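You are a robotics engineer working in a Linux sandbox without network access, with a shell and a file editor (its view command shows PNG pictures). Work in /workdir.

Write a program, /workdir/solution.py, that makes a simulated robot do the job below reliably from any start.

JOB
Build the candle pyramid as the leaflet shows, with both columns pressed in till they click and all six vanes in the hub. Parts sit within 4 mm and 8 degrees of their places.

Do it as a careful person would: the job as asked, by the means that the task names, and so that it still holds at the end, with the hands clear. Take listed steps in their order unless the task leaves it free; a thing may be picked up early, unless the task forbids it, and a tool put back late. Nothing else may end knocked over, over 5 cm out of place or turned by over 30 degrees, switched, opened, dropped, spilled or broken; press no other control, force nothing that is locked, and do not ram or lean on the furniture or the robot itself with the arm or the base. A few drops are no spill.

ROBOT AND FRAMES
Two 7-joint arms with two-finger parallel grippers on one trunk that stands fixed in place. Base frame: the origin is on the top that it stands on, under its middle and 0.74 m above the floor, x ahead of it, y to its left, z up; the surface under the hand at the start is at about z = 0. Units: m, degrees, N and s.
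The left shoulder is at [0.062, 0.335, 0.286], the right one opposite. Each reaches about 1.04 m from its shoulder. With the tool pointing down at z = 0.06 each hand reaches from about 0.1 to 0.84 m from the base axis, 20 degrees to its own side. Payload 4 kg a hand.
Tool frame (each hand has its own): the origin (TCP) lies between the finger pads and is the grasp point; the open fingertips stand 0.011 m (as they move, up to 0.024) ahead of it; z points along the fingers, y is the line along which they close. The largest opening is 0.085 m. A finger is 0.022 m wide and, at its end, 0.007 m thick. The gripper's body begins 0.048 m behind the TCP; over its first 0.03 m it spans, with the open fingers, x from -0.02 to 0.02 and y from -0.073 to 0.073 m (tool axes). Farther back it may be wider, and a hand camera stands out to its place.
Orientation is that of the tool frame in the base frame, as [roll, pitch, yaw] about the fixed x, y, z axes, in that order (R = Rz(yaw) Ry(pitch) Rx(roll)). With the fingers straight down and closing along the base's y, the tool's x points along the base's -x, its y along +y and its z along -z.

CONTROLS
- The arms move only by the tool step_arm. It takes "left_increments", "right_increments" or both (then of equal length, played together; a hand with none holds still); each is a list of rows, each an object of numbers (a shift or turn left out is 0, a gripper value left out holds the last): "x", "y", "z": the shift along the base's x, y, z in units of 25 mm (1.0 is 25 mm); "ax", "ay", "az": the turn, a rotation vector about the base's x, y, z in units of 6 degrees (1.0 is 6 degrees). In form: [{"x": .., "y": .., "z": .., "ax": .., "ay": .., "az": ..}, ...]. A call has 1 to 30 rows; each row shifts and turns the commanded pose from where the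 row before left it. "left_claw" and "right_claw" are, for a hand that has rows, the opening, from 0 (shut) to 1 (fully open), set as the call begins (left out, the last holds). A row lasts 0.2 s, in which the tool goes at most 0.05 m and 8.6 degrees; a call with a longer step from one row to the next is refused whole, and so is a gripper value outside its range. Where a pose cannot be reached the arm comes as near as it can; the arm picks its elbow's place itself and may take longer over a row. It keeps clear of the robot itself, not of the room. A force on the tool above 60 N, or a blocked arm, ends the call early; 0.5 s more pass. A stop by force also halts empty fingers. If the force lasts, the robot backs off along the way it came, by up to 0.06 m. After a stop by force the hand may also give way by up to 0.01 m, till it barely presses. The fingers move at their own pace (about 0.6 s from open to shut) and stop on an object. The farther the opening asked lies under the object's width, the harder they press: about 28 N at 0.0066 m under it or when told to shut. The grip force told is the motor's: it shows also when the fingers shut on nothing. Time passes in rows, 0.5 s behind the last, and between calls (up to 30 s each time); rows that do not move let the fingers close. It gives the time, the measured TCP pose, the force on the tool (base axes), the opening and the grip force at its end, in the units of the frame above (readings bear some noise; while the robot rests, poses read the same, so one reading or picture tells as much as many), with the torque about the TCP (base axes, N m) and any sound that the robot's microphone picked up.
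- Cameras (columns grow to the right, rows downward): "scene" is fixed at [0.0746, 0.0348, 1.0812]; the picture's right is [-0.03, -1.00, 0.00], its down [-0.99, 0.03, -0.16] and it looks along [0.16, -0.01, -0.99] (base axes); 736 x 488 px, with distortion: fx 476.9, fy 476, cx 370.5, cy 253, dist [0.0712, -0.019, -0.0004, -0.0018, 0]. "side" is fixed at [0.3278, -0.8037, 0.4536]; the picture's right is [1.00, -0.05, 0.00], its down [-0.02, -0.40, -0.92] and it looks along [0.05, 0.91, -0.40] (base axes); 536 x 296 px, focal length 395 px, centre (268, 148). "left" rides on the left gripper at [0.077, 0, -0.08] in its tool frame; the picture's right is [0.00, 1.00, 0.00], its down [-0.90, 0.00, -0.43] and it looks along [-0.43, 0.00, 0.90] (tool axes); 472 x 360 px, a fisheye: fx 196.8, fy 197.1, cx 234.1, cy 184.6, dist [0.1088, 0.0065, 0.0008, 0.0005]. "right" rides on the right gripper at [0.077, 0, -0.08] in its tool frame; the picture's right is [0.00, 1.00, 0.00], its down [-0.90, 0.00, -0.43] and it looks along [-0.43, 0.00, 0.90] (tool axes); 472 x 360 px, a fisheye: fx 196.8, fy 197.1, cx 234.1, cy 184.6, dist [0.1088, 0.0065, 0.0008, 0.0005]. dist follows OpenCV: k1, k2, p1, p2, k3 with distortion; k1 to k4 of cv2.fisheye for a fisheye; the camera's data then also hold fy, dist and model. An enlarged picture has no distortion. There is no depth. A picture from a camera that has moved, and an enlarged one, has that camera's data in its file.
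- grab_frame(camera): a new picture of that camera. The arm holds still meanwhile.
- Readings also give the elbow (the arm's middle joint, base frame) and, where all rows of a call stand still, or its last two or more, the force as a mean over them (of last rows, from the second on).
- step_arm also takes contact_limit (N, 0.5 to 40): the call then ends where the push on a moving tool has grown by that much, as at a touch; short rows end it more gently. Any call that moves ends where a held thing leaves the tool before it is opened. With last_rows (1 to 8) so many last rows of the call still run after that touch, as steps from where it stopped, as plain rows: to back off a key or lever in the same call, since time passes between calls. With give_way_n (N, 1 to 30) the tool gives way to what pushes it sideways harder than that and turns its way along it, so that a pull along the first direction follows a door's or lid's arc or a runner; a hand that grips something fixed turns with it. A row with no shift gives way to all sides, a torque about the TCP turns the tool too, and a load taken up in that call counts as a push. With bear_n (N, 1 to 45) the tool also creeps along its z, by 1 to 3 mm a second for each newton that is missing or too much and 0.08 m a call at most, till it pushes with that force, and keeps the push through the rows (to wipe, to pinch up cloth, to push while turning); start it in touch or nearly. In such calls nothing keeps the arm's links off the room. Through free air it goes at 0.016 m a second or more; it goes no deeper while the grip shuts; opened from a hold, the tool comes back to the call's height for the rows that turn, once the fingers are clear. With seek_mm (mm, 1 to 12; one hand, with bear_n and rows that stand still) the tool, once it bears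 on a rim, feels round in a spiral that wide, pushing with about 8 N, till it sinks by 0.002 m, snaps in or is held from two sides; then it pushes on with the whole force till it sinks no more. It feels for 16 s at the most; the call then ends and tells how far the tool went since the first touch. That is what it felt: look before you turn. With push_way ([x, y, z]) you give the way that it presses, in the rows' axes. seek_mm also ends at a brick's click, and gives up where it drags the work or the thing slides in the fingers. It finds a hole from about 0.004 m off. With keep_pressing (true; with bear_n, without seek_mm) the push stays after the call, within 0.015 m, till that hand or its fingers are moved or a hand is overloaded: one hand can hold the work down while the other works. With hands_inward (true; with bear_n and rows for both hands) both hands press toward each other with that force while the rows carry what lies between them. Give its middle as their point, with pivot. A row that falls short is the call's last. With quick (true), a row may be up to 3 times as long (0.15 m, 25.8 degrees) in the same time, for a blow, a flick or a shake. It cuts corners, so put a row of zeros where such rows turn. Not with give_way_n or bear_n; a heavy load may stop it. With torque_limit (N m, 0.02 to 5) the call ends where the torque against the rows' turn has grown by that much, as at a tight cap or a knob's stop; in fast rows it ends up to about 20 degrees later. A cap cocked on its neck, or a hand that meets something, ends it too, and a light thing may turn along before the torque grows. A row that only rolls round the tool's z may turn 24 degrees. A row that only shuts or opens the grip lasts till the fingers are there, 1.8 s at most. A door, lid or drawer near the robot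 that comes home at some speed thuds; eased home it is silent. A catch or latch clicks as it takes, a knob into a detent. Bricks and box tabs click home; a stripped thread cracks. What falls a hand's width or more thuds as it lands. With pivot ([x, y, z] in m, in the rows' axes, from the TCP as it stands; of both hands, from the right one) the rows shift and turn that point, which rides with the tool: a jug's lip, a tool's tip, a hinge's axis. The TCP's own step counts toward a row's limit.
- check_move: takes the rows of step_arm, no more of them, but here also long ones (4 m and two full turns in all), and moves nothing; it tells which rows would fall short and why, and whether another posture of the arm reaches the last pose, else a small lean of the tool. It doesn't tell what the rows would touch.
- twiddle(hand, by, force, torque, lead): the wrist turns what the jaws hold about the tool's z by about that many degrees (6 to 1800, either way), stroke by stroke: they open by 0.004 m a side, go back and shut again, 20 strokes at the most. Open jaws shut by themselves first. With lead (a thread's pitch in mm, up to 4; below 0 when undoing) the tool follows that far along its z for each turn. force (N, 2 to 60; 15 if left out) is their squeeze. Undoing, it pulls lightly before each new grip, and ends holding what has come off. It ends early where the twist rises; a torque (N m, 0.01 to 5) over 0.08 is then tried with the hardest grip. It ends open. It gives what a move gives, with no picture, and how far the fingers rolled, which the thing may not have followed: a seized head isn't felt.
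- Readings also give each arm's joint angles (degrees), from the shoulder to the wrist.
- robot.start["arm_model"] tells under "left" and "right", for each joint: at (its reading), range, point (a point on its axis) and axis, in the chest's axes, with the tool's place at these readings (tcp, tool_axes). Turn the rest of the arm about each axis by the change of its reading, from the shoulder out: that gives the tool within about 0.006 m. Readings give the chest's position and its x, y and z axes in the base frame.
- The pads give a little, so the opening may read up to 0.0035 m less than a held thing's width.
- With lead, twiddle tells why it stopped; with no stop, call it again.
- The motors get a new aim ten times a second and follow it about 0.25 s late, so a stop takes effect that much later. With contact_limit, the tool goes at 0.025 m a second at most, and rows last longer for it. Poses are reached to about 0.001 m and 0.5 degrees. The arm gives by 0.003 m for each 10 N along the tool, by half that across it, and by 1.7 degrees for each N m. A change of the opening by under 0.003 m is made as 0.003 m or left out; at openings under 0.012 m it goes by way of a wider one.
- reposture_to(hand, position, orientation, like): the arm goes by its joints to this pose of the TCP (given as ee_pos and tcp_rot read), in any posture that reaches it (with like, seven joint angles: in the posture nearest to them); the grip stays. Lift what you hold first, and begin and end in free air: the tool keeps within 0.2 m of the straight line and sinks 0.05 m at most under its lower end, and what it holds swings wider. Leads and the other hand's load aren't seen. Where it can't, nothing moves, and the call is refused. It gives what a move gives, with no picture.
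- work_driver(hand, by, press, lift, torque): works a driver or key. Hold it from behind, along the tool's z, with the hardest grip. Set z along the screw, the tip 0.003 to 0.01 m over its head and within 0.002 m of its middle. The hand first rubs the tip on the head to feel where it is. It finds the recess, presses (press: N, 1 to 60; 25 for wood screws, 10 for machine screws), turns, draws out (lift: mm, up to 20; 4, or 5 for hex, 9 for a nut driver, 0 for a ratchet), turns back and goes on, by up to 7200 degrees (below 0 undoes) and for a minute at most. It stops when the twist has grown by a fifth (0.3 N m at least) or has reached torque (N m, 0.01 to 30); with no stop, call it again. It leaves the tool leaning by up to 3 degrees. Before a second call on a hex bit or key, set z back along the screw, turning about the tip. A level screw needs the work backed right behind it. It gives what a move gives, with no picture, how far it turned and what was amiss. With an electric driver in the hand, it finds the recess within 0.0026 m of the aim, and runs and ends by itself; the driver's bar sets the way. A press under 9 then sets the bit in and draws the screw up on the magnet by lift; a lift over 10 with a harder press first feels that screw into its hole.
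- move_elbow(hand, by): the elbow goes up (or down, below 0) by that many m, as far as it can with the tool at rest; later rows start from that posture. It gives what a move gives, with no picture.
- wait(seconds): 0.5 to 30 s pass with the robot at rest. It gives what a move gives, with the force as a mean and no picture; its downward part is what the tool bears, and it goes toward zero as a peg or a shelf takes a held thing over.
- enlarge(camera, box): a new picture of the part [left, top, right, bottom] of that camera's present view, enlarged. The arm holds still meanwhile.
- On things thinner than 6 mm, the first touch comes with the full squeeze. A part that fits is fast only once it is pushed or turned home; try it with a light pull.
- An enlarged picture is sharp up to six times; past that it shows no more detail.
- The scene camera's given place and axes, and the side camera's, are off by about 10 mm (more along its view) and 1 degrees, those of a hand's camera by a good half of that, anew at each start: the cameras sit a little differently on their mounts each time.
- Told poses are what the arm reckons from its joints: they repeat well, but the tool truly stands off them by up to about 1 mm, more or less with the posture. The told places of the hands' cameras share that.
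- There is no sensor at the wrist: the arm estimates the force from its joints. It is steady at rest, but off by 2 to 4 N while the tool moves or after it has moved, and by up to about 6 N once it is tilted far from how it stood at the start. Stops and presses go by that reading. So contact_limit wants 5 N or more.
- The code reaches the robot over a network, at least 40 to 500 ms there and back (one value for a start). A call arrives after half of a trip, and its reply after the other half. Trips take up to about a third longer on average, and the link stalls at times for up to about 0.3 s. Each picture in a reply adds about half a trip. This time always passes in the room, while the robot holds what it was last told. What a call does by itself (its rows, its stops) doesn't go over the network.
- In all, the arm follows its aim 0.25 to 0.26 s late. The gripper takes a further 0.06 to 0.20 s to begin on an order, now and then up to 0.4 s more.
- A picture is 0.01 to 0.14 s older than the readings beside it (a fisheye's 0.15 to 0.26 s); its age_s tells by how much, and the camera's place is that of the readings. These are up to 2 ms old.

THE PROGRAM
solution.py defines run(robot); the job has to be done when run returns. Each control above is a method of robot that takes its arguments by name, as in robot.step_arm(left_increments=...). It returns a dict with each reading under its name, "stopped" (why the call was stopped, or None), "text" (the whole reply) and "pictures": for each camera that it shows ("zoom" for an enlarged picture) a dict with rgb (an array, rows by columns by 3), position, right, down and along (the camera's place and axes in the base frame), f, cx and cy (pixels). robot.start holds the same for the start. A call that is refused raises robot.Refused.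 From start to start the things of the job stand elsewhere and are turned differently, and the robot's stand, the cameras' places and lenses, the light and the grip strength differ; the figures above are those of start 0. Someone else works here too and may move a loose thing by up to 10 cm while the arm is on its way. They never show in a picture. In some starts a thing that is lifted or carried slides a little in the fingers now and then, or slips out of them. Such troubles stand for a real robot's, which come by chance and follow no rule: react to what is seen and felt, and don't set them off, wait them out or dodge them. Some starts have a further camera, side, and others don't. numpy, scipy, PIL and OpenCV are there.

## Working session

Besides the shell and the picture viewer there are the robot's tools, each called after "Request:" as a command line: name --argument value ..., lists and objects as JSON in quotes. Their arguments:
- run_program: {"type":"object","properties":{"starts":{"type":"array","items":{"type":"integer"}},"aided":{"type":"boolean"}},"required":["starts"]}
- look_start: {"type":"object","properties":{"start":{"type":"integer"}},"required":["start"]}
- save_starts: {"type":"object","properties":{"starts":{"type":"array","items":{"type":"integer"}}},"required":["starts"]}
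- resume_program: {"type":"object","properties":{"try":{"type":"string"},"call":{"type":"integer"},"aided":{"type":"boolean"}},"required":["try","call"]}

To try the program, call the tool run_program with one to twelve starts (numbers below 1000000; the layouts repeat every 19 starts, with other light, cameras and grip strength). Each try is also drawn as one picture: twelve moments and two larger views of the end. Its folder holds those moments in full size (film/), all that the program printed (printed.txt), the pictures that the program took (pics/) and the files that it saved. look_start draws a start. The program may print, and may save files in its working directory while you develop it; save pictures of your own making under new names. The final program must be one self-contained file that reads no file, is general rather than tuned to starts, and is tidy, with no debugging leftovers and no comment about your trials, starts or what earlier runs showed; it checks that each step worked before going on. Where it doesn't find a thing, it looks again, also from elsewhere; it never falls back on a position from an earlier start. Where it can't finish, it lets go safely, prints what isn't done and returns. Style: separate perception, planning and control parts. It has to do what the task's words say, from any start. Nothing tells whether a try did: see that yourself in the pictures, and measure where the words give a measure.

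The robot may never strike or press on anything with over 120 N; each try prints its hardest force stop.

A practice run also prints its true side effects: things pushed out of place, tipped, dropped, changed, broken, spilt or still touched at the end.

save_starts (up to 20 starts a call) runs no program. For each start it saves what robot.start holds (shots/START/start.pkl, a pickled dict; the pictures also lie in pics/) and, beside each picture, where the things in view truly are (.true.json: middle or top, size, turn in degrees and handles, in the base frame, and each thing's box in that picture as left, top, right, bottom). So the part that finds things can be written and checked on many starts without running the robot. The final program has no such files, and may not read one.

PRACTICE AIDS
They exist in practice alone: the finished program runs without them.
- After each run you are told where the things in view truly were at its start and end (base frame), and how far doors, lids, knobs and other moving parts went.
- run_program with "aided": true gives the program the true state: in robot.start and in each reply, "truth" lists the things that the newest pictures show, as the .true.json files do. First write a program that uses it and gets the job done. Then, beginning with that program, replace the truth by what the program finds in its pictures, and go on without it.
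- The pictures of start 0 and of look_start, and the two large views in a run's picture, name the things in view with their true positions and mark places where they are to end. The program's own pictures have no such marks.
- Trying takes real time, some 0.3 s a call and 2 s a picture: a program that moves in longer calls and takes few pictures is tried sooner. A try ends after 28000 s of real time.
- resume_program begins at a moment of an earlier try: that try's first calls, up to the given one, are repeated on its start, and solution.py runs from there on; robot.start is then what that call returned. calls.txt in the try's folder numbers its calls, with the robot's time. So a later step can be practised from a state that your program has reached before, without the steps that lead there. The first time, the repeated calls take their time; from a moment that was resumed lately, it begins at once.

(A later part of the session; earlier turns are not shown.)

View /workdir/runs/019_start52/film.png

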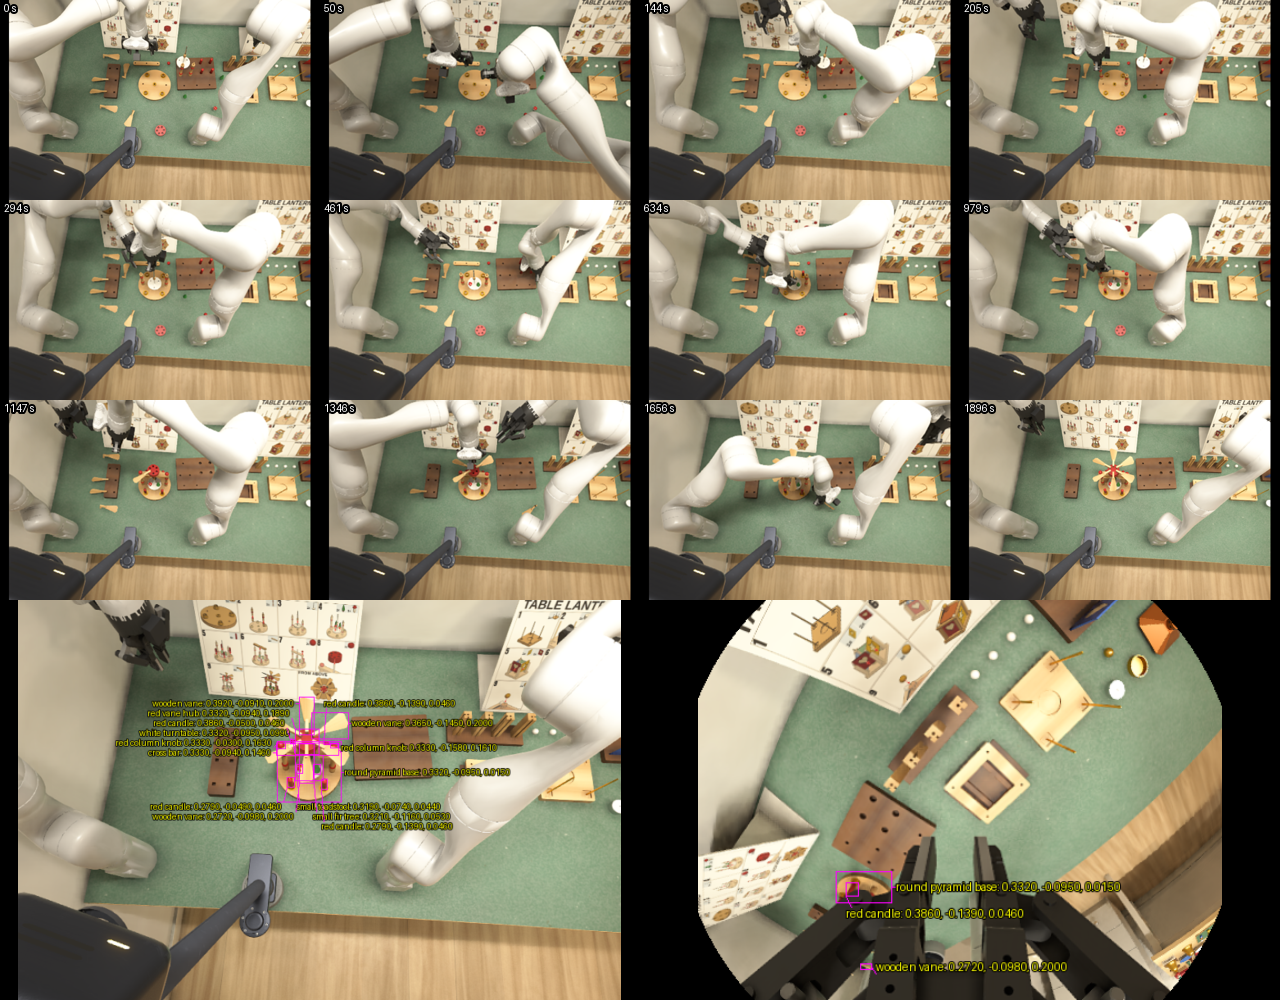

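```bash
cd /workdir; ls; ls dev src; wc -l src/*.py; grep -n "^ *85[0-9]\|^ *86[0-9]" runs/019_start52/calls.txt | cut -c1-400
```

```text
dev
pics
runs
shots
solution.py
src
start0
view
dev:
base.py
build.py
c1.py
c2.py
col.py
d1.py
d10.py
d11.py
d12.py
d13.py
d14.py
d15.py
d16.py
d17.py
d18.py
d19.py
d2.py
d3.py
d4.py
d5.py
d6.py
d7.py
d8.py
d9.py
dbg.py
devbase.py
drop.py
dropall.sh
e1.py
e2.py
e3.py
e4.py
e5.py
e6.py
e7.py
e8.py
e9.py
e_1.py
ed.py
exp.py
f1.py
f2.py
fake.py
k0.py
k1.py
kin.py
lg.py
load.py
mont.py
p1.py
p2.py
p3.py
p4.py
p5.py
p6.py
r1.py
rp.py
s1.py
sh1.py
sh2.py
sh3.py
show.py
sim.py
simall.sh
sm.py
sv.py
t1.py
tools.py
trace.py
v1.py
v2.py
v3.py
v4.py
v5.py
v6.py
v7.py
w1.py
x1.py

src:
a_geometry.py
b_shapes_core.py
c_kit.py
d_fit.py
e_room.py
f_find.py
g_motion.py
h_grasp.py
i_control.py
j_mover.py
k_scout.py
l_fitter.py
m_job.py
   141 src/a_geometry.py
   154 src/b_shapes_core.py
   145 src/c_kit.py
   247 src/d_fit.py
   134 src/e_room.py
   363 src/f_find.py
   301 src/g_motion.py
   441 src/h_grasp.py
   148 src/i_control.py
    99 src/j_mover.py
   186 src/k_scout.py
   257 src/l_fitter.py
   183 src/m_job.py
  2799 total
850:850 1555.9 s step_arm
851:851 1558.0 s step_arm
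852:852 1563.6 s step_arm
853:853 1568.8 s reposture_to
854:854 1572.4 s step_arm
855:855 1572.4 s enlarge
856:856 1574.7 s step_arm
857:857 1577.0 s step_arm
858:858 1578.5 s step_arm
859:859 1582.8 s step_arm
860:860 1588.0 s step_arm
861:861 1592.7 s step_arm
862:862 1593.6 s step_arm
863:863 1593.7 s enlarge
864:864 1594.9 s step_arm
865:865 1601.1 s reposture_to
866:866 1602.0 s step_arm
867:867 1602.1 s enlarge
868:868 1608.8 s step_arm
869:869 1610.6 s step_arm
```

```bash
cd /workdir; cat src/g_motion.py
```

```text
# ======================================================================================================================
# Planning 1: postures and ways of the arms
# ======================================================================================================================

SWINGS = np.arange(-70.0, 71.0, 10.0)
TRAVEL_HEIGHTS = (0.13, 0.19, 0.25, 0.31, 0.37, 0.43)


def cheapest_first(options, rest_of_cost):
    """Yields (cost, option) by rising cost, from some (part of the cost, option); the rest is reckoned only if needed."""
    queue = sorted((cost, k, False, option) for k, (cost, option) in enumerate(options))
    while queue:
        cost, k, whole, option = heapq.heappop(queue)
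        if whole:
            yield cost, option
        elif (total := cost + rest_of_cost(option)) < math.inf:
            heapq.heappush(queue, (total, k, True, option))


class Arm:
    """Shoulder, elbow and wrist as a ball joint, a hinge and a ball joint."""

    GIRTHS = np.array([70, 60, 55, 55, 55, 60, 72, 60, 50, 48, 52, 62, 50]) * MM

    def __init__(self, model, chest):
        points, axes, frame = np.array(model["point"]), unit(model["axis"]), np.eye(4)
        straight = []
        for point, axis, at in zip(points, axes, model["at"]):
            straight.append((carry(frame, point), frame[:3, :3] @ axis))
            rot = turn(axis, -at)
            frame = frame @ pose(point - rot @ point, rot)
        self.signs = np.array([np.sign(axis[2 if i % 2 == 0 else 1]) for i, (_, axis) in enumerate(straight)])
        heights = [point[2] for point, _ in straight]
        self.shoulder = np.array([straight[0][0][0], straight[0][0][1], heights[1]]) + chest
        self.upper, self.fore = heights[3] - heights[1], heights[5] - heights[3]
        self.hand = carry(frame, model["tcp"])[2] - heights[5]
        self.limits = np.array(model["range"])

    def _links(self, joints):
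        """The tool's pose, the elbow, the wrist and the joints' axes."""
        rot, rots = np.eye(3), []
        for k, angle in enumerate(np.radians(joints * self.signs)):
            c, s = math.cos(angle), math.sin(angle)
            rot = rot @ ([[c, 0, s], [0, 1, 0], [-s, 0, c]] if k % 2 else [[c, -s, 0], [s, c, 0], [0, 0, 1]])
            rots.append(rot)
        elbow = self.shoulder + self.upper * rots[1][:, 2]
        wrist = elbow + self.fore * rots[3][:, 2]
        axes = np.array([r[:, 1 if k % 2 else 2] for k, r in enumerate(rots)]) * self.signs[:, None]
        return pose(wrist + self.hand * rot[:, 2], rot * [-1, -1, 1]), elbow, wrist, axes

    @property
    def foot(self):
        """The pillar and the shoulder as balls, (middles, radii)."""
        return np.linspace(self.shoulder * [1, 1, 0], self.shoulder, 12), np.array([52] * 8 + [58, 66, 72, 72]) * MM

    def tool(self, joints):
        return self._links(joints)[0]

    def balls(self, joints):
        """The middles of the balls that stand for the links; GIRTHS are their radii."""
        tool, elbow, wrist, _ = self._links(joints)
        return np.vstack([np.linspace(self.shoulder, elbow, 7), np.linspace(elbow, wrist, 6)[1:],
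                          wrist + 0.07 * tool[:3, 2]])

    def follow(self, joints, tools):
        """The postures that the least joint motion passes through, or None if the way can't be followed."""
        out = []
        for goal in tools:
            for _ in range(2):
                tool, elbow, wrist, axes = self._links(joints)
                levers = tool[:3, 3] - np.array([self.shoulder] * 3 + [elbow] + [wrist] * 3)
                error = np.concatenate([goal[:3, 3] - tool[:3, 3], np.cross(tool[:3, :3].T, goal[:3, :3].T).sum(0) / 2])
                rates = np.hstack([np.cross(axes, levers), axes])
                step = np.degrees(rates @ np.linalg.solve(rates.T @ rates + 1e-6 * np.eye(6), error))
                joints = joints + step
                if np.abs(step).max() > 16 or self.slack(joints) < -2:
                    return None
            out.append(joints)
        return np.array(out)

    @staticmethod
    def _ball_joint(rots, flip):
        """The z, y, z angles of rotations, with the y angle of the given sign."""
        bend = flip * np.arccos(np.clip(rots[:, 2, 2], -1, 1))
        return np.degrees([np.arctan2(flip * rots[:, 1, 2], flip * rots[:, 0, 2]), bend,
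                           np.arctan2(flip * rots[:, 2, 1], -flip * rots[:, 2, 0])]).T

    def postures(self, tool):
        """The joint angles [wrist flip, swing, joint] for a tool pose, or None; swing 0 has the elbow highest."""
        wrist = tool[:3, 3] - self.hand * tool[:3, 2]
        span = norm(wrist - self.shoulder)
        cos_bend = (span ** 2 - self.upper ** 2 - self.fore ** 2) / (2 * self.upper * self.fore)
        if abs(cos_bend) >= 0.97:
            return None
        way = (wrist - self.shoulder) / span
        up = unit(Z - way[2] * way)
        along = (span ** 2 + self.upper ** 2 - self.fore ** 2) / (2 * span)
        a = np.radians(SWINGS)[:, None]
        out = np.cos(a) * up + np.sin(a) * np.cross(way, up)
        elbows = self.shoulder + along * way + math.sqrt(self.upper ** 2 - along ** 2) * out
        upper, fore, hinge = unit(elbows - self.shoulder), unit(wrist - elbows), np.cross(out, way)
        at_shoulder = np.stack([np.cross(hinge, upper), hinge, upper], 2)
        at_wrist = np.stack([np.cross(hinge, fore), hinge, fore], 1) @ (tool[:3, :3] * [-1, -1, 1])
        bend = np.full((len(SWINGS), 1), math.degrees(math.acos(cos_bend)))
        forward, backward = (self._ball_joint(at_shoulder, flip) for flip in (1, -1))
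        first = np.where(np.abs(forward[:, 2:]) <= 90, forward, backward)
        return np.array([np.hstack([first, bend, self._ball_joint(at_wrist, flip)]) for flip in (1, -1)]) * self.signs

    def slack(self, joints):
        """How far the joint nearest to an end of its range is from it."""
        return np.minimum(joints - self.limits[:, 0], self.limits[:, 1] - joints).min(-1)


class Space:
    """What one arm has to keep clear of: the top, walls as (normal, offset), and clouds as (points, radius)."""

    CUBE = 0.015

    def __init__(self, arm, joints, clouds, walls):
        self.arm, self.joints, self.walls = arm, joints, walls
        clouds = [(points, radius) for points, radius in clouds if len(points)]
        self.points = np.vstack([points for points, _ in clouds]).astype(np.float32)
        self.radii = np.concatenate([np.broadcast_to(radius, len(points)) for points, radius in clouds])
        thick = self.radii > 0.02
        self.thick, self.thin = (self.points[thick], self.radii[thick]), cKDTree(self.points[~thick])
        cubes = np.floor(self.points / self.CUBE)
        _, first, self.cube_of = np.unique(cubes @ [1, 256, 256 ** 2], return_index=True, return_inverse=True)
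        self.cube_middles, self.cube_radii = (cubes[first] + 0.5) * self.CUBE, np.zeros(len(first))
        np.maximum.at(self.cube_radii, self.cube_of, self.radii + 0.87 * self.CUBE)

    def _room_gap(self, points, radii=0.0):
        return min(np.min(offset - points @ normal - radii) for normal, offset in self.walls)

    def ball_gap(self, centres, radii):
        """How far some balls are from everything, up to 0.05 m."""
        thin = self.thin.query(centres, distance_upper_bound=np.max(radii) + 0.05)[0] - radii
        thick = (norm(centres[:, None] - self.thick[0]) - self.thick[1]).min(1) - radii
        return min(thin.min(), thick.min(), np.min(centres[:, 2] - radii), self._room_gap(centres, radii), 0.05)

    def arm_gap(self, joints):
        return self.ball_gap(self.arm.balls(joints)[3:], Arm.GIRTHS[3:])

    def hand_gap(self, tool, opening):
        """How far the hand is from everything, up to 0.03 m."""
        blocks, corners = gripper_blocks(opening), carry(tool, gripper_shape(opening).corners)
        gap = min(corners[:, 2].min(), self._room_gap(corners), 0.03)

        def gaps(points, radii):
            local = (points - tool[:3, 3]) @ tool[:3, :3]
            local[:, 1] = np.abs(local[:, 1])
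            outside = np.maximum(np.maximum(blocks[:, 0:6:2] - local[:, None], local[:, None] - blocks[:, 1:6:2]), 0)
            across = np.maximum(np.hypot(outside[..., 0], outside[..., 1]) - blocks[:, 6], 0)
            return np.hypot(across, outside[..., 2]).min(1) - radii

        beyond = (np.abs(carry(inverse(tool), self.cube_middles) - [0.022, 0, -0.117]) - [0.077, 0.076, 0.143]).max(1)
        near = beyond - self.cube_radii < gap
        if gap > 0 and near.any():
            least = gaps(self.cube_middles[near], self.cube_radii[near])
            near[near] = least < min(gap, least.min() + 1.74 * self.CUBE)
            chosen = np.flatnonzero(near[self.cube_of])
            gap = gaps(self.points[chosen], self.radii[chosen]).min(initial=gap)
        return gap

    def gap(self, tool, opening, load):
        """How far the hand and its load, as points in the tool's frame, are from everything."""
        gap = self.hand_gap(tool, opening)
        return gap if load is None else min(gap, self.ball_gap(carry(tool, load), 0.0))

    def posture(self, tools):
        """The best posture for the first of some tool poses from which the others are reached, and its cost."""
        postures = [self.arm.postures(tool) for tool in tools]
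        if any(p is None for p in postures):
            return None, math.inf
        postures = np.array(postures)
        slack = self.arm.slack(postures).min(0)
        jump = np.abs(np.diff(postures[..., 3:], axis=0)).max((0, 3)) if len(tools) > 1 else 0
        travel = np.abs(postures[0] - self.joints).max(-1)
        cost = (0.2 * np.abs(SWINGS) + 0.1 * np.abs(postures[0, ..., 2]) + 1.5 * np.maximum(0, 25 - slack)
                + np.array([[0], [30]]) + 0.1 * travel + np.where((slack < 7) | (jump > 60), math.inf, 0))
        wrist = tools[0][:3, 3] - self.arm.hand * tools[0][:3, 2]
        cost += 400 * max(0.0, -wrist[1] * np.sign(self.arm.shoulder[1]) - 0.03)
        best = None, math.inf
        for flip, swing in list(zip(*np.unravel_index(np.argsort(cost, None), cost.shape)))[:12]:
            if cost[flip, swing] >= best[1]:
                break
            gap = min(self.arm_gap(joints) for joints in postures[:, flip, swing])
            total = cost[flip, swing] + 500 * (0.05 - gap)
            if gap > 0.02 and total < best[1]:
                best = postures[0, flip, swing], total
        return best

    def trace(self, joints, stops):
        """The postures along straight moves through some tool poses, or None if the arm can't make them safely."""
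        poses = [self.arm.tool(joints)] + list(stops)
        path = self.arm.follow(joints, [tool for a, b in zip(poses, poses[1:]) for tool in line(a, b)])
        if path is None or self.arm.slack(path).min() < min(4, self.arm.slack(joints) - 0.5):
            return None
        least = min(0.008, self.arm_gap(joints) - 0.002)
        return path if all(self.arm_gap(posture) >= least for posture in path[::-2]) else None

    def free(self, tools, opening, load, margin):
        return all(self.gap(tool, opening, load) >= margin for tool in tools)

    def _swing(self, start, end, opening, load):
        """The postures in which a move by the joints is made, leg by leg, or None if it isn't free."""
        path = np.linspace(start, end, 2 + int(np.abs(end - start).sum() / 4))
        tools = [self.arm.tool(joints) for joints in path]
        tilts = [180 - lean(tool) for tool in tools]
        if load is not None and max(tilts) > max(tilts[0], tilts[-1]) + 15:
            return None
        least = min(0.01, self.arm_gap(start) - 0.002)
        if any(self.arm_gap(joints) < least for joints in path) or not self.free(tools, opening, load, 0.027):
            return None
        return self._legs(path, np.array([tool[:3, 3] for tool in tools]))

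    def _legs(self, path, places):
        """Splits a path till the tool keeps near the straight line of each leg."""
        chord = np.linspace(places[0], places[-1], len(places))
        if norm(places - chord).max() < 0.15 and places[:, 2].min() > chord[:, 2].min() - 0.035:
            return [path[-1]]
        half = len(path) // 2
        return self._legs(path[:half + 1], places[:half + 1]) + self._legs(path[half:], places[half:])

    def route(self, stops, opening, load, floor):
        """Steps that bring the tool to the first stop, in a posture that reaches the others; None if there are none.

        A step is a tool pose to go to in a straight line, or a posture to go to by the joints.
        Hand and load travel above the floor.
        """
        here, straight, ends = self.arm.tool(self.joints), None, []
        best, _ = self.posture(stops)
        if best is None:
            return None
        lowest = min(here[2, 3], stops[0][2, 3])
        floor += 0.025 if load is None else max(0.025, -(load @ here[2, :3]).min(), -(load @ stops[0][2, :3]).min())
        floor = max(lowest, floor if norm(here[:2, 3] - stops[0][:2, 3]) > 0.04 else 0)
        for height in [floor, *(h for h in TRAVEL_HEIGHTS if h > floor + 0.02)]:
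            start, rise = self._exit(self.joints, here, height, opening, load)
            end, _ = self._exit(best, stops[0], height, opening, load)
            if start is None or end is None:
                continue
            for way, posture in self._straight_ways(rise, start, end, stops, opening, load):
                straight = straight or way
                if norm(self.arm.balls(posture) - self.arm.balls(best)).max() < 0.1:
                    return way
            posture, _ = self.posture([end, *stops])
            if posture is not None and self.trace(posture, stops) is not None:
                ends.append((start, rise, posture))
                legs = self._swing(rise, posture, opening, load)
                if legs:
                    return [start, *legs, stops[0]]
        if straight or not ends:
            return straight
        return self._detour(ends[-2:], stops[0], opening, load)

    def _exit(self, joints, tool, height, opening, load):
        """A pose at some height that a free straight move leads to, and its posture: right above, if there is room."""
        least, top = min(0.003, self.gap(tool, opening, load) - MM), raised(tool, height)
        home = heading(self.arm.shoulder - tool[:3, 3])
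        asides = [length * turn(Z, home + angle)[:, 0] for length in (0.05, 0.1, 0.16) for angle in (0, 45, -45, 90, -90, 180)]
        fallback = None, None
        for aside in [np.zeros(3), *asides]:
            out = shifted(top, aside)
            roomy = self.gap(out, opening, load) > 0.027
            if (roomy or not aside.any()) and self.free(line(tool, out), opening, load, least):
                path = self.trace(joints, [out])
                if path is not None and (roomy or out[2, 3] < tool[2, 3] + 0.001):
                    return out, path[-1]
                fallback = fallback if path is None else (out, path[-1])
        return fallback

    def _straight_ways(self, joints, start, end, stops, opening, load):
        """Free routes of straight moves, with the hand turning the short way or the long way, and their last postures."""
        margin = min(0.015, 0.2 * norm(start[:3, 3] - end[:3, 3]) + 0.03 * norm(difference(start, end)[3:]))
        middle = between(start, end, 0.5)
        for vias in ([], [pose(middle[:3, 3], turn(Z, 180) @ middle[:3, :3])]):
            way = [start, *vias, end]
            path = self.trace(joints, [*way[1:], stops[0]])
            if path is None or self.arm.slack(path).min() < min(8, self.arm.slack(joints) - 0.5):
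                continue
            tools = [tool for a, b in zip(way, way[1:]) for tool in line(a, b)]
            if self.trace(path[-1], stops) is not None and self.free(tools, opening, load, margin):
                yield [*way, stops[0]], path[-1]

    def _detour(self, ends, stop, opening, load):
        """A route by way of one more posture, for one of some (tool pose, first posture, last posture)."""
        chance = np.random.default_rng(0)
        for attempt in range(80):
            start, first, last = ends[attempt % len(ends)]
            halfway = first + chance.uniform(0.2, 0.8) * (last - first)
            tool = raised(shifted(self.arm.tool(halfway), chance.normal(0, 0.02 + attempt * 0.0015, 3)), start[2, 3])
            postures = self.arm.postures(tool)
            via = None if postures is None else postures[0, chance.integers(2, len(SWINGS) - 2)]
            if via is not None and self.arm.slack(via) > 8 and np.abs(via - halfway).max() < 110:
                out = self._swing(first, via, opening, load)
                back = out and self._swing(via, last, opening, load)
                if back:
                    return [start, *out, *back, stop]
        return None
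```

```bash
cd /workdir; cat src/i_control.py; cat src/j_mover.py
```

```text
# ======================================================================================================================
# Control 1: the robot's calls
# ======================================================================================================================

class Setback(Exception):
    """A step didn't work out; it may be tried anew."""


class Rig:
    """The two arms and their cameras. An aim is the pose that an arm was last told to keep."""

    def __init__(self, robot):
        start = robot.start
        self.robot, self.readings = robot, dict(start)
        self.arms = {hand: Arm(start["arm_model"][hand], np.array(start["chest position"])) for hand in HANDS}
        self.lenses = {hand: inverse(MOUNT) for hand in HANDS}
        self.offsets = {hand: np.zeros(3) for hand in HANDS}
        self.aims = {hand: self.tool(hand) for hand in HANDS}
        self.clicks = 0

    def call(self, name, **arguments):
        try:
            reply = getattr(self.robot, name)(**arguments)
        except self.robot.Refused as refusal:
            raise Setback(f"{name} was refused: {refusal}") from refusal
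        self.readings.update(reply)
        self.clicks += bool(re.search("heard:.*(snap|click)", reply["text"]))
        return reply

    def tool(self, hand):
        rot = Rotation.from_euler("xyz", self.readings[hand + "_tcp_rot"], degrees=True).as_matrix()
        return pose(self.readings[hand + "_ee_pos"] + self.offsets[hand], rot)

    def joints(self, hand):
        return np.array(self.readings[hand + "_joint angles"], float)

    def opening(self, hand):
        return float(np.clip(self.readings[hand + "_opening"], 0, WIDEST))

    def force(self, hand):
        return np.array(self.readings[hand + "_wrist_force"])

    def camera(self, hand, tool=None):
        return (self.tool(hand) if tool is None else tool) @ inverse(self.lenses[hand])

    @staticmethod
    def _rows(start, end, step):
        """Rows for a straight move that begins and ends gently; step is the longest shift of a row."""
        shift, twist = end[:3, 3] - start[:3, 3], rotation_vector(end[:3, :3] @ start[:3, :3].T)
        length = max(norm(shift) / step, norm(twist) / min(8.0, 2 + 180 * step))
        if length < 1e-3:
            return []
        for count in itertools.count(1):
            shares = np.minimum(np.minimum(np.arange(count) + 1, count - np.arange(count)) / 2.5, 1)
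            if shares.sum() >= length:
                whole = np.concatenate([shift / 0.025, twist / 6])
                return [dict(zip(("x", "y", "z", "ax", "ay", "az"), (share * whole).tolist()))
                        for share in shares / shares.sum()]

    def _play(self, hand, stops, step, **options):
        poses = [self.aims[hand], *stops]
        rows = [row for a, b in zip(poses, poses[1:]) for row in self._rows(a, b, step)] + [{}]
        for first in range(0, len(rows), 30):
            stopped = self.call("step_arm", **{hand + "_increments": rows[first:first + 30]}, **options)["stopped"]
            if stopped:
                self.aims[hand] = self.tool(hand)
                return stopped
        self.aims[hand] = poses[-1]
        return None

    def _off(self, hand, goal, distance, angle):
        miss = difference(goal, self.tool(hand))
        return norm(miss[:3]) > distance or math.degrees(norm(miss[3:])) > angle

    def glide(self, hand, stops, step=0.04, opening=None, **options):
        """Moves in straight lines through some tool poses; gives the reason if the move was stopped.

        The arm scatters round its aim, so a single reading mends the aim only in part.
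        """
        if opening is not None:
            options[hand + "_claw"] = float(np.clip(opening / WIDEST, 0, 1))
        stopped = self._play(hand, stops, step, **options)
        if stops:
            share = 1.0 if self._off(hand, self.aims[hand], 1.5 * MM, 1.0) else 0.35
            self.aims[hand] = between(self.aims[hand], self.tool(hand), share)
        return stopped

    def settle(self, hand, goal, step=0.012, within=MM):
        """Goes to a pose nearby, again and again till it is hit well enough."""
        for _ in range(3):
            stopped = self.glide(hand, [goal], step)
            if stopped:
                raise Setback(f"the {hand} hand was stopped: {stopped}")
            if not self._off(hand, goal, within, 1.0):
                return
        if self._off(hand, goal, within + 0.002, 3.0):
            raise Setback(f"the {hand} hand fell short")

    def press(self, hand, goal):
        """Aims at a pose that the tool may not reach, which makes the arm push, and lets off where the tool got to."""
        self._play(hand, [goal], 0.0012)
        lag = (self.tool(hand)[2, 3] - self.aims[hand][2, 3]) * Z
        if lag[2] > 0.6 * MM:
            self._play(hand, [shifted(self.aims[hand], lag)], 0.003)

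    def set_fingers(self, hand, opening):
        self.glide(hand, [], opening=opening)
        return self.opening(hand)

    def take_route(self, hand, steps, step=0.04):
        """Follows the steps of a route and checks that the tool got there."""
        for straight, group in itertools.groupby(steps, lambda s: s.ndim == 2):
            for stops in [list(group)] if straight else group:
                goal = stops[-1] if straight else self.arms[hand].tool(stops)
                stopped = self.glide(hand, stops, step) if straight else self.call(
                    "reposture_to", hand=hand, position=goal[:3, 3].tolist(), like=stops.tolist(),
                    orientation=Rotation.from_matrix(goal[:3, :3]).as_euler("xyz", degrees=True).tolist())["stopped"]
                if not straight:
                    self.aims[hand] = self.tool(hand)
                if stopped or self._off(hand, goal, 0.006, 3.0):
                    raise Setback(f"the {hand} hand didn't arrive: {stopped or 'it fell short'}")

    def picture(self, hand, box, shift=0.25, twist=0.04):
        """An enlarged picture; its camera may be off by about that shift in mm and that twist."""
        data = self.call("enlarge", camera=hand, box=[int(round(side)) for side in box])["pictures"]["zoom"]
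        chain = [Unknown(np.eye(4), shift, twist), self.lenses[hand], inverse(self.tool(hand))]
        return Picture(data, chain, hand, self.cover(hand))

    def cover(self, hand):
        """The parts of the robot that may stand in the view of a hand's camera, as (shape, pose)."""
        other = other_hand(hand)
        return [(gripper_shape(self.opening(hand), False), self.tool(hand)), (MAST, np.eye(4)),
                (gripper_shape(self.opening(other)), self.tool(other)),
                *((BALL, pose(at)) for at in self.arms[other].balls(self.joints(other))),
                *((PILLAR, pose(arm.shoulder * [1, 1, 0])) for arm in self.arms.values())]

    def picture_of(self, hand, points, margin, **doubt):
        """An enlarged picture that shows some points with a margin round them."""
        seen = carry(inverse(self.camera(hand)), points)
        pixels = fisheye_pixels(seen)
        pad = margin * FISHEYE["focal"][0] / norm(seen).min()
        middle = np.clip((pixels.min(0) + pixels.max(0)) / 2, 60, FISHEYE["size"] - 50)
        half = np.clip((pixels.max(0) - pixels.min(0)) / 2 + pad, 36, 125)
        half = np.maximum(half, 0.75 * half.max())
        low, high = np.maximum(middle - half, [30, 0]), np.minimum(middle + half, FISHEYE["size"] - [30, 0])
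        return self.picture(hand, [*low, *high], **doubt)


class Mover:
    """Brings the hands to poses by planned routes, and points their cameras.

    A load is what a hand holds, as points in its tool's frame. A claim is the tool poses that it is about to go to.
    """

    def __init__(self, rig, room):
        self.rig, self.room = rig, room
        self.loads, self.claims = {hand: None for hand in HANDS}, {hand: [] for hand in HANDS}
        self.failures = collections.Counter()

    def _cloud(self, hand, tool, joints):
        """An arm with its hand and load, as clouds."""
        load = self.loads[hand]
        return [(self.rig.arms[hand].balls(joints), Arm.GIRTHS + np.minimum(0.007 * np.arange(len(Arm.GIRTHS)), 0.02)),
                (carry(tool, gripper_shape(self.rig.opening(hand)).skin), 0.012),
                *([] if load is None else [(carry(tool, load), 0.005)])]

    def body(self, hand):
        """An arm where it is and where it is about to be, as clouds."""
        rig, clouds = self.rig, []
        for tool in [rig.tool(hand), *self.claims[hand]]:
            path = rig.arms[hand].follow(rig.joints(hand), line(rig.tool(hand), tool))
            clouds += self._cloud(hand, tool, rig.joints(hand) if path is None else path[-1])
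        return clouds

    def space(self, hand, but=(), alone=False):
        """What a hand has to keep clear of, leaving out some things; alone leaves out the other arm."""
        clouds = self.room.clouds(*but) + [arm.foot for arm in self.rig.arms.values()]
        clouds += [] if alone else self.body(other_hand(hand))
        return Space(self.rig.arms[hand], self.rig.joints(hand), clouds, self.room.limits())

    def planner(self, *but):
        return Planner({hand: self.space(hand, but, alone=True) for hand in HANDS}, self.failures)

    def _try_route(self, hand, stops, opening=0.0):
        space, alone, load = self.space(hand), self.space(hand, alone=True), self.loads[hand]
        span = max(self.rig.opening(hand), opening)
        if any(space.hand_gap(stop, span) < min(0.01, alone.hand_gap(stop, span)) for stop in stops):
            return False
        floor = 0.025 + max((t.corners[:, 2].max() for t in self.room.things if t.state == LOOSE), default=0)
        route = space.route(stops, span, load, min(floor, 0.22))
        if route:
            self.rig.take_route(hand, route, 0.04 if load is None else 0.028)
        return bool(route)

    def go(self, hand, stops, opening=0.0):
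        """Goes to the first stop, so that the others can be reached from there; whether there was a way.

        If there is none at first, the other arm makes way, and then this one starts anew from its own side.
        """
        if self._try_route(hand, stops, opening):
            return True
        posture, _ = self.space(hand, alone=True).posture(stops)
        if posture is None:
            return False
        wanted = [cloud for stop in stops for cloud in self._cloud(hand, stop, posture)]
        return any(self.park(*how) and self._try_route(hand, stops, opening) for how in ((other_hand(hand), wanted), (hand,)))

    def park(self, hand, wanted=()):
        """Takes a hand up and out to its own side, well clear of the other arm and of some clouds that it wants."""
        side, space = heading(self.rig.tool(hand)[:3, 0]), self.space(hand)
        later = Space(space.arm, space.joints, [*wanted, *self.body(other_hand(hand))], space.walls)
        across = (0.16, 0.24, 0.12) if hand == "left" else (1.15, 1.05, 1.25)
        tools = [pose(self.room.spot(back, left, height), hand_turn(way)) for left in across
                 for back in (0.33, 0.42, 0.24) for height in (0.36, 0.48) for way in (side, 0, 180, 90, -90)]

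        def rest_of_cost(tool):
            posture, cost = space.posture([tool])
            if posture is None or space.hand_gap(tool, WIDEST) < 0.025:
                return math.inf
            return cost + 3000 * (0.08 - later.hand_gap(tool, WIDEST) - later.arm_gap(posture))

        ways = cheapest_first(((0.1 * abs(wrap(heading(t[:3, 0]) - side)) + 100 * t[2, 3], t) for t in tools), rest_of_cost)
        return any(self._try_route(hand, [tool]) for _, tool in itertools.islice(ways, 0, 12, 2))

    def within_reach(self, hand):
        """A quick test of whether a hand can stand at a tool pose."""
        space, opening = self.space(hand), self.rig.opening(hand)
        return lambda tool: space.arm.postures(tool) is not None and space.hand_gap(tool, opening) > 0.025

    def aim(self, hand, target, views):
        """Points a camera at a target from the best that can be reached of some (heading, elevation, distance, cost).

        The other arm makes way if it must, unless it holds something.
        """
        for _ in range(2):
            space, fits, failed = self.space(hand), self.within_reach(hand), []
            for _, tool in cheapest_first(((cost, view_pose(target, *view)) for *view, cost in views),
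                                          lambda t: 0.7 * space.posture([t])[1] if fits(t) else math.inf):
                if len(failed) < 7 and all(norm(tool[:3, 3] - place) > 0.07 for place in failed):
                    if self._try_route(hand, [tool]):
                        return True
                    failed.append(tool[:3, 3])
            if self.loads[other_hand(hand)] is not None or not self.park(other_hand(hand)):
                break
        return False
```

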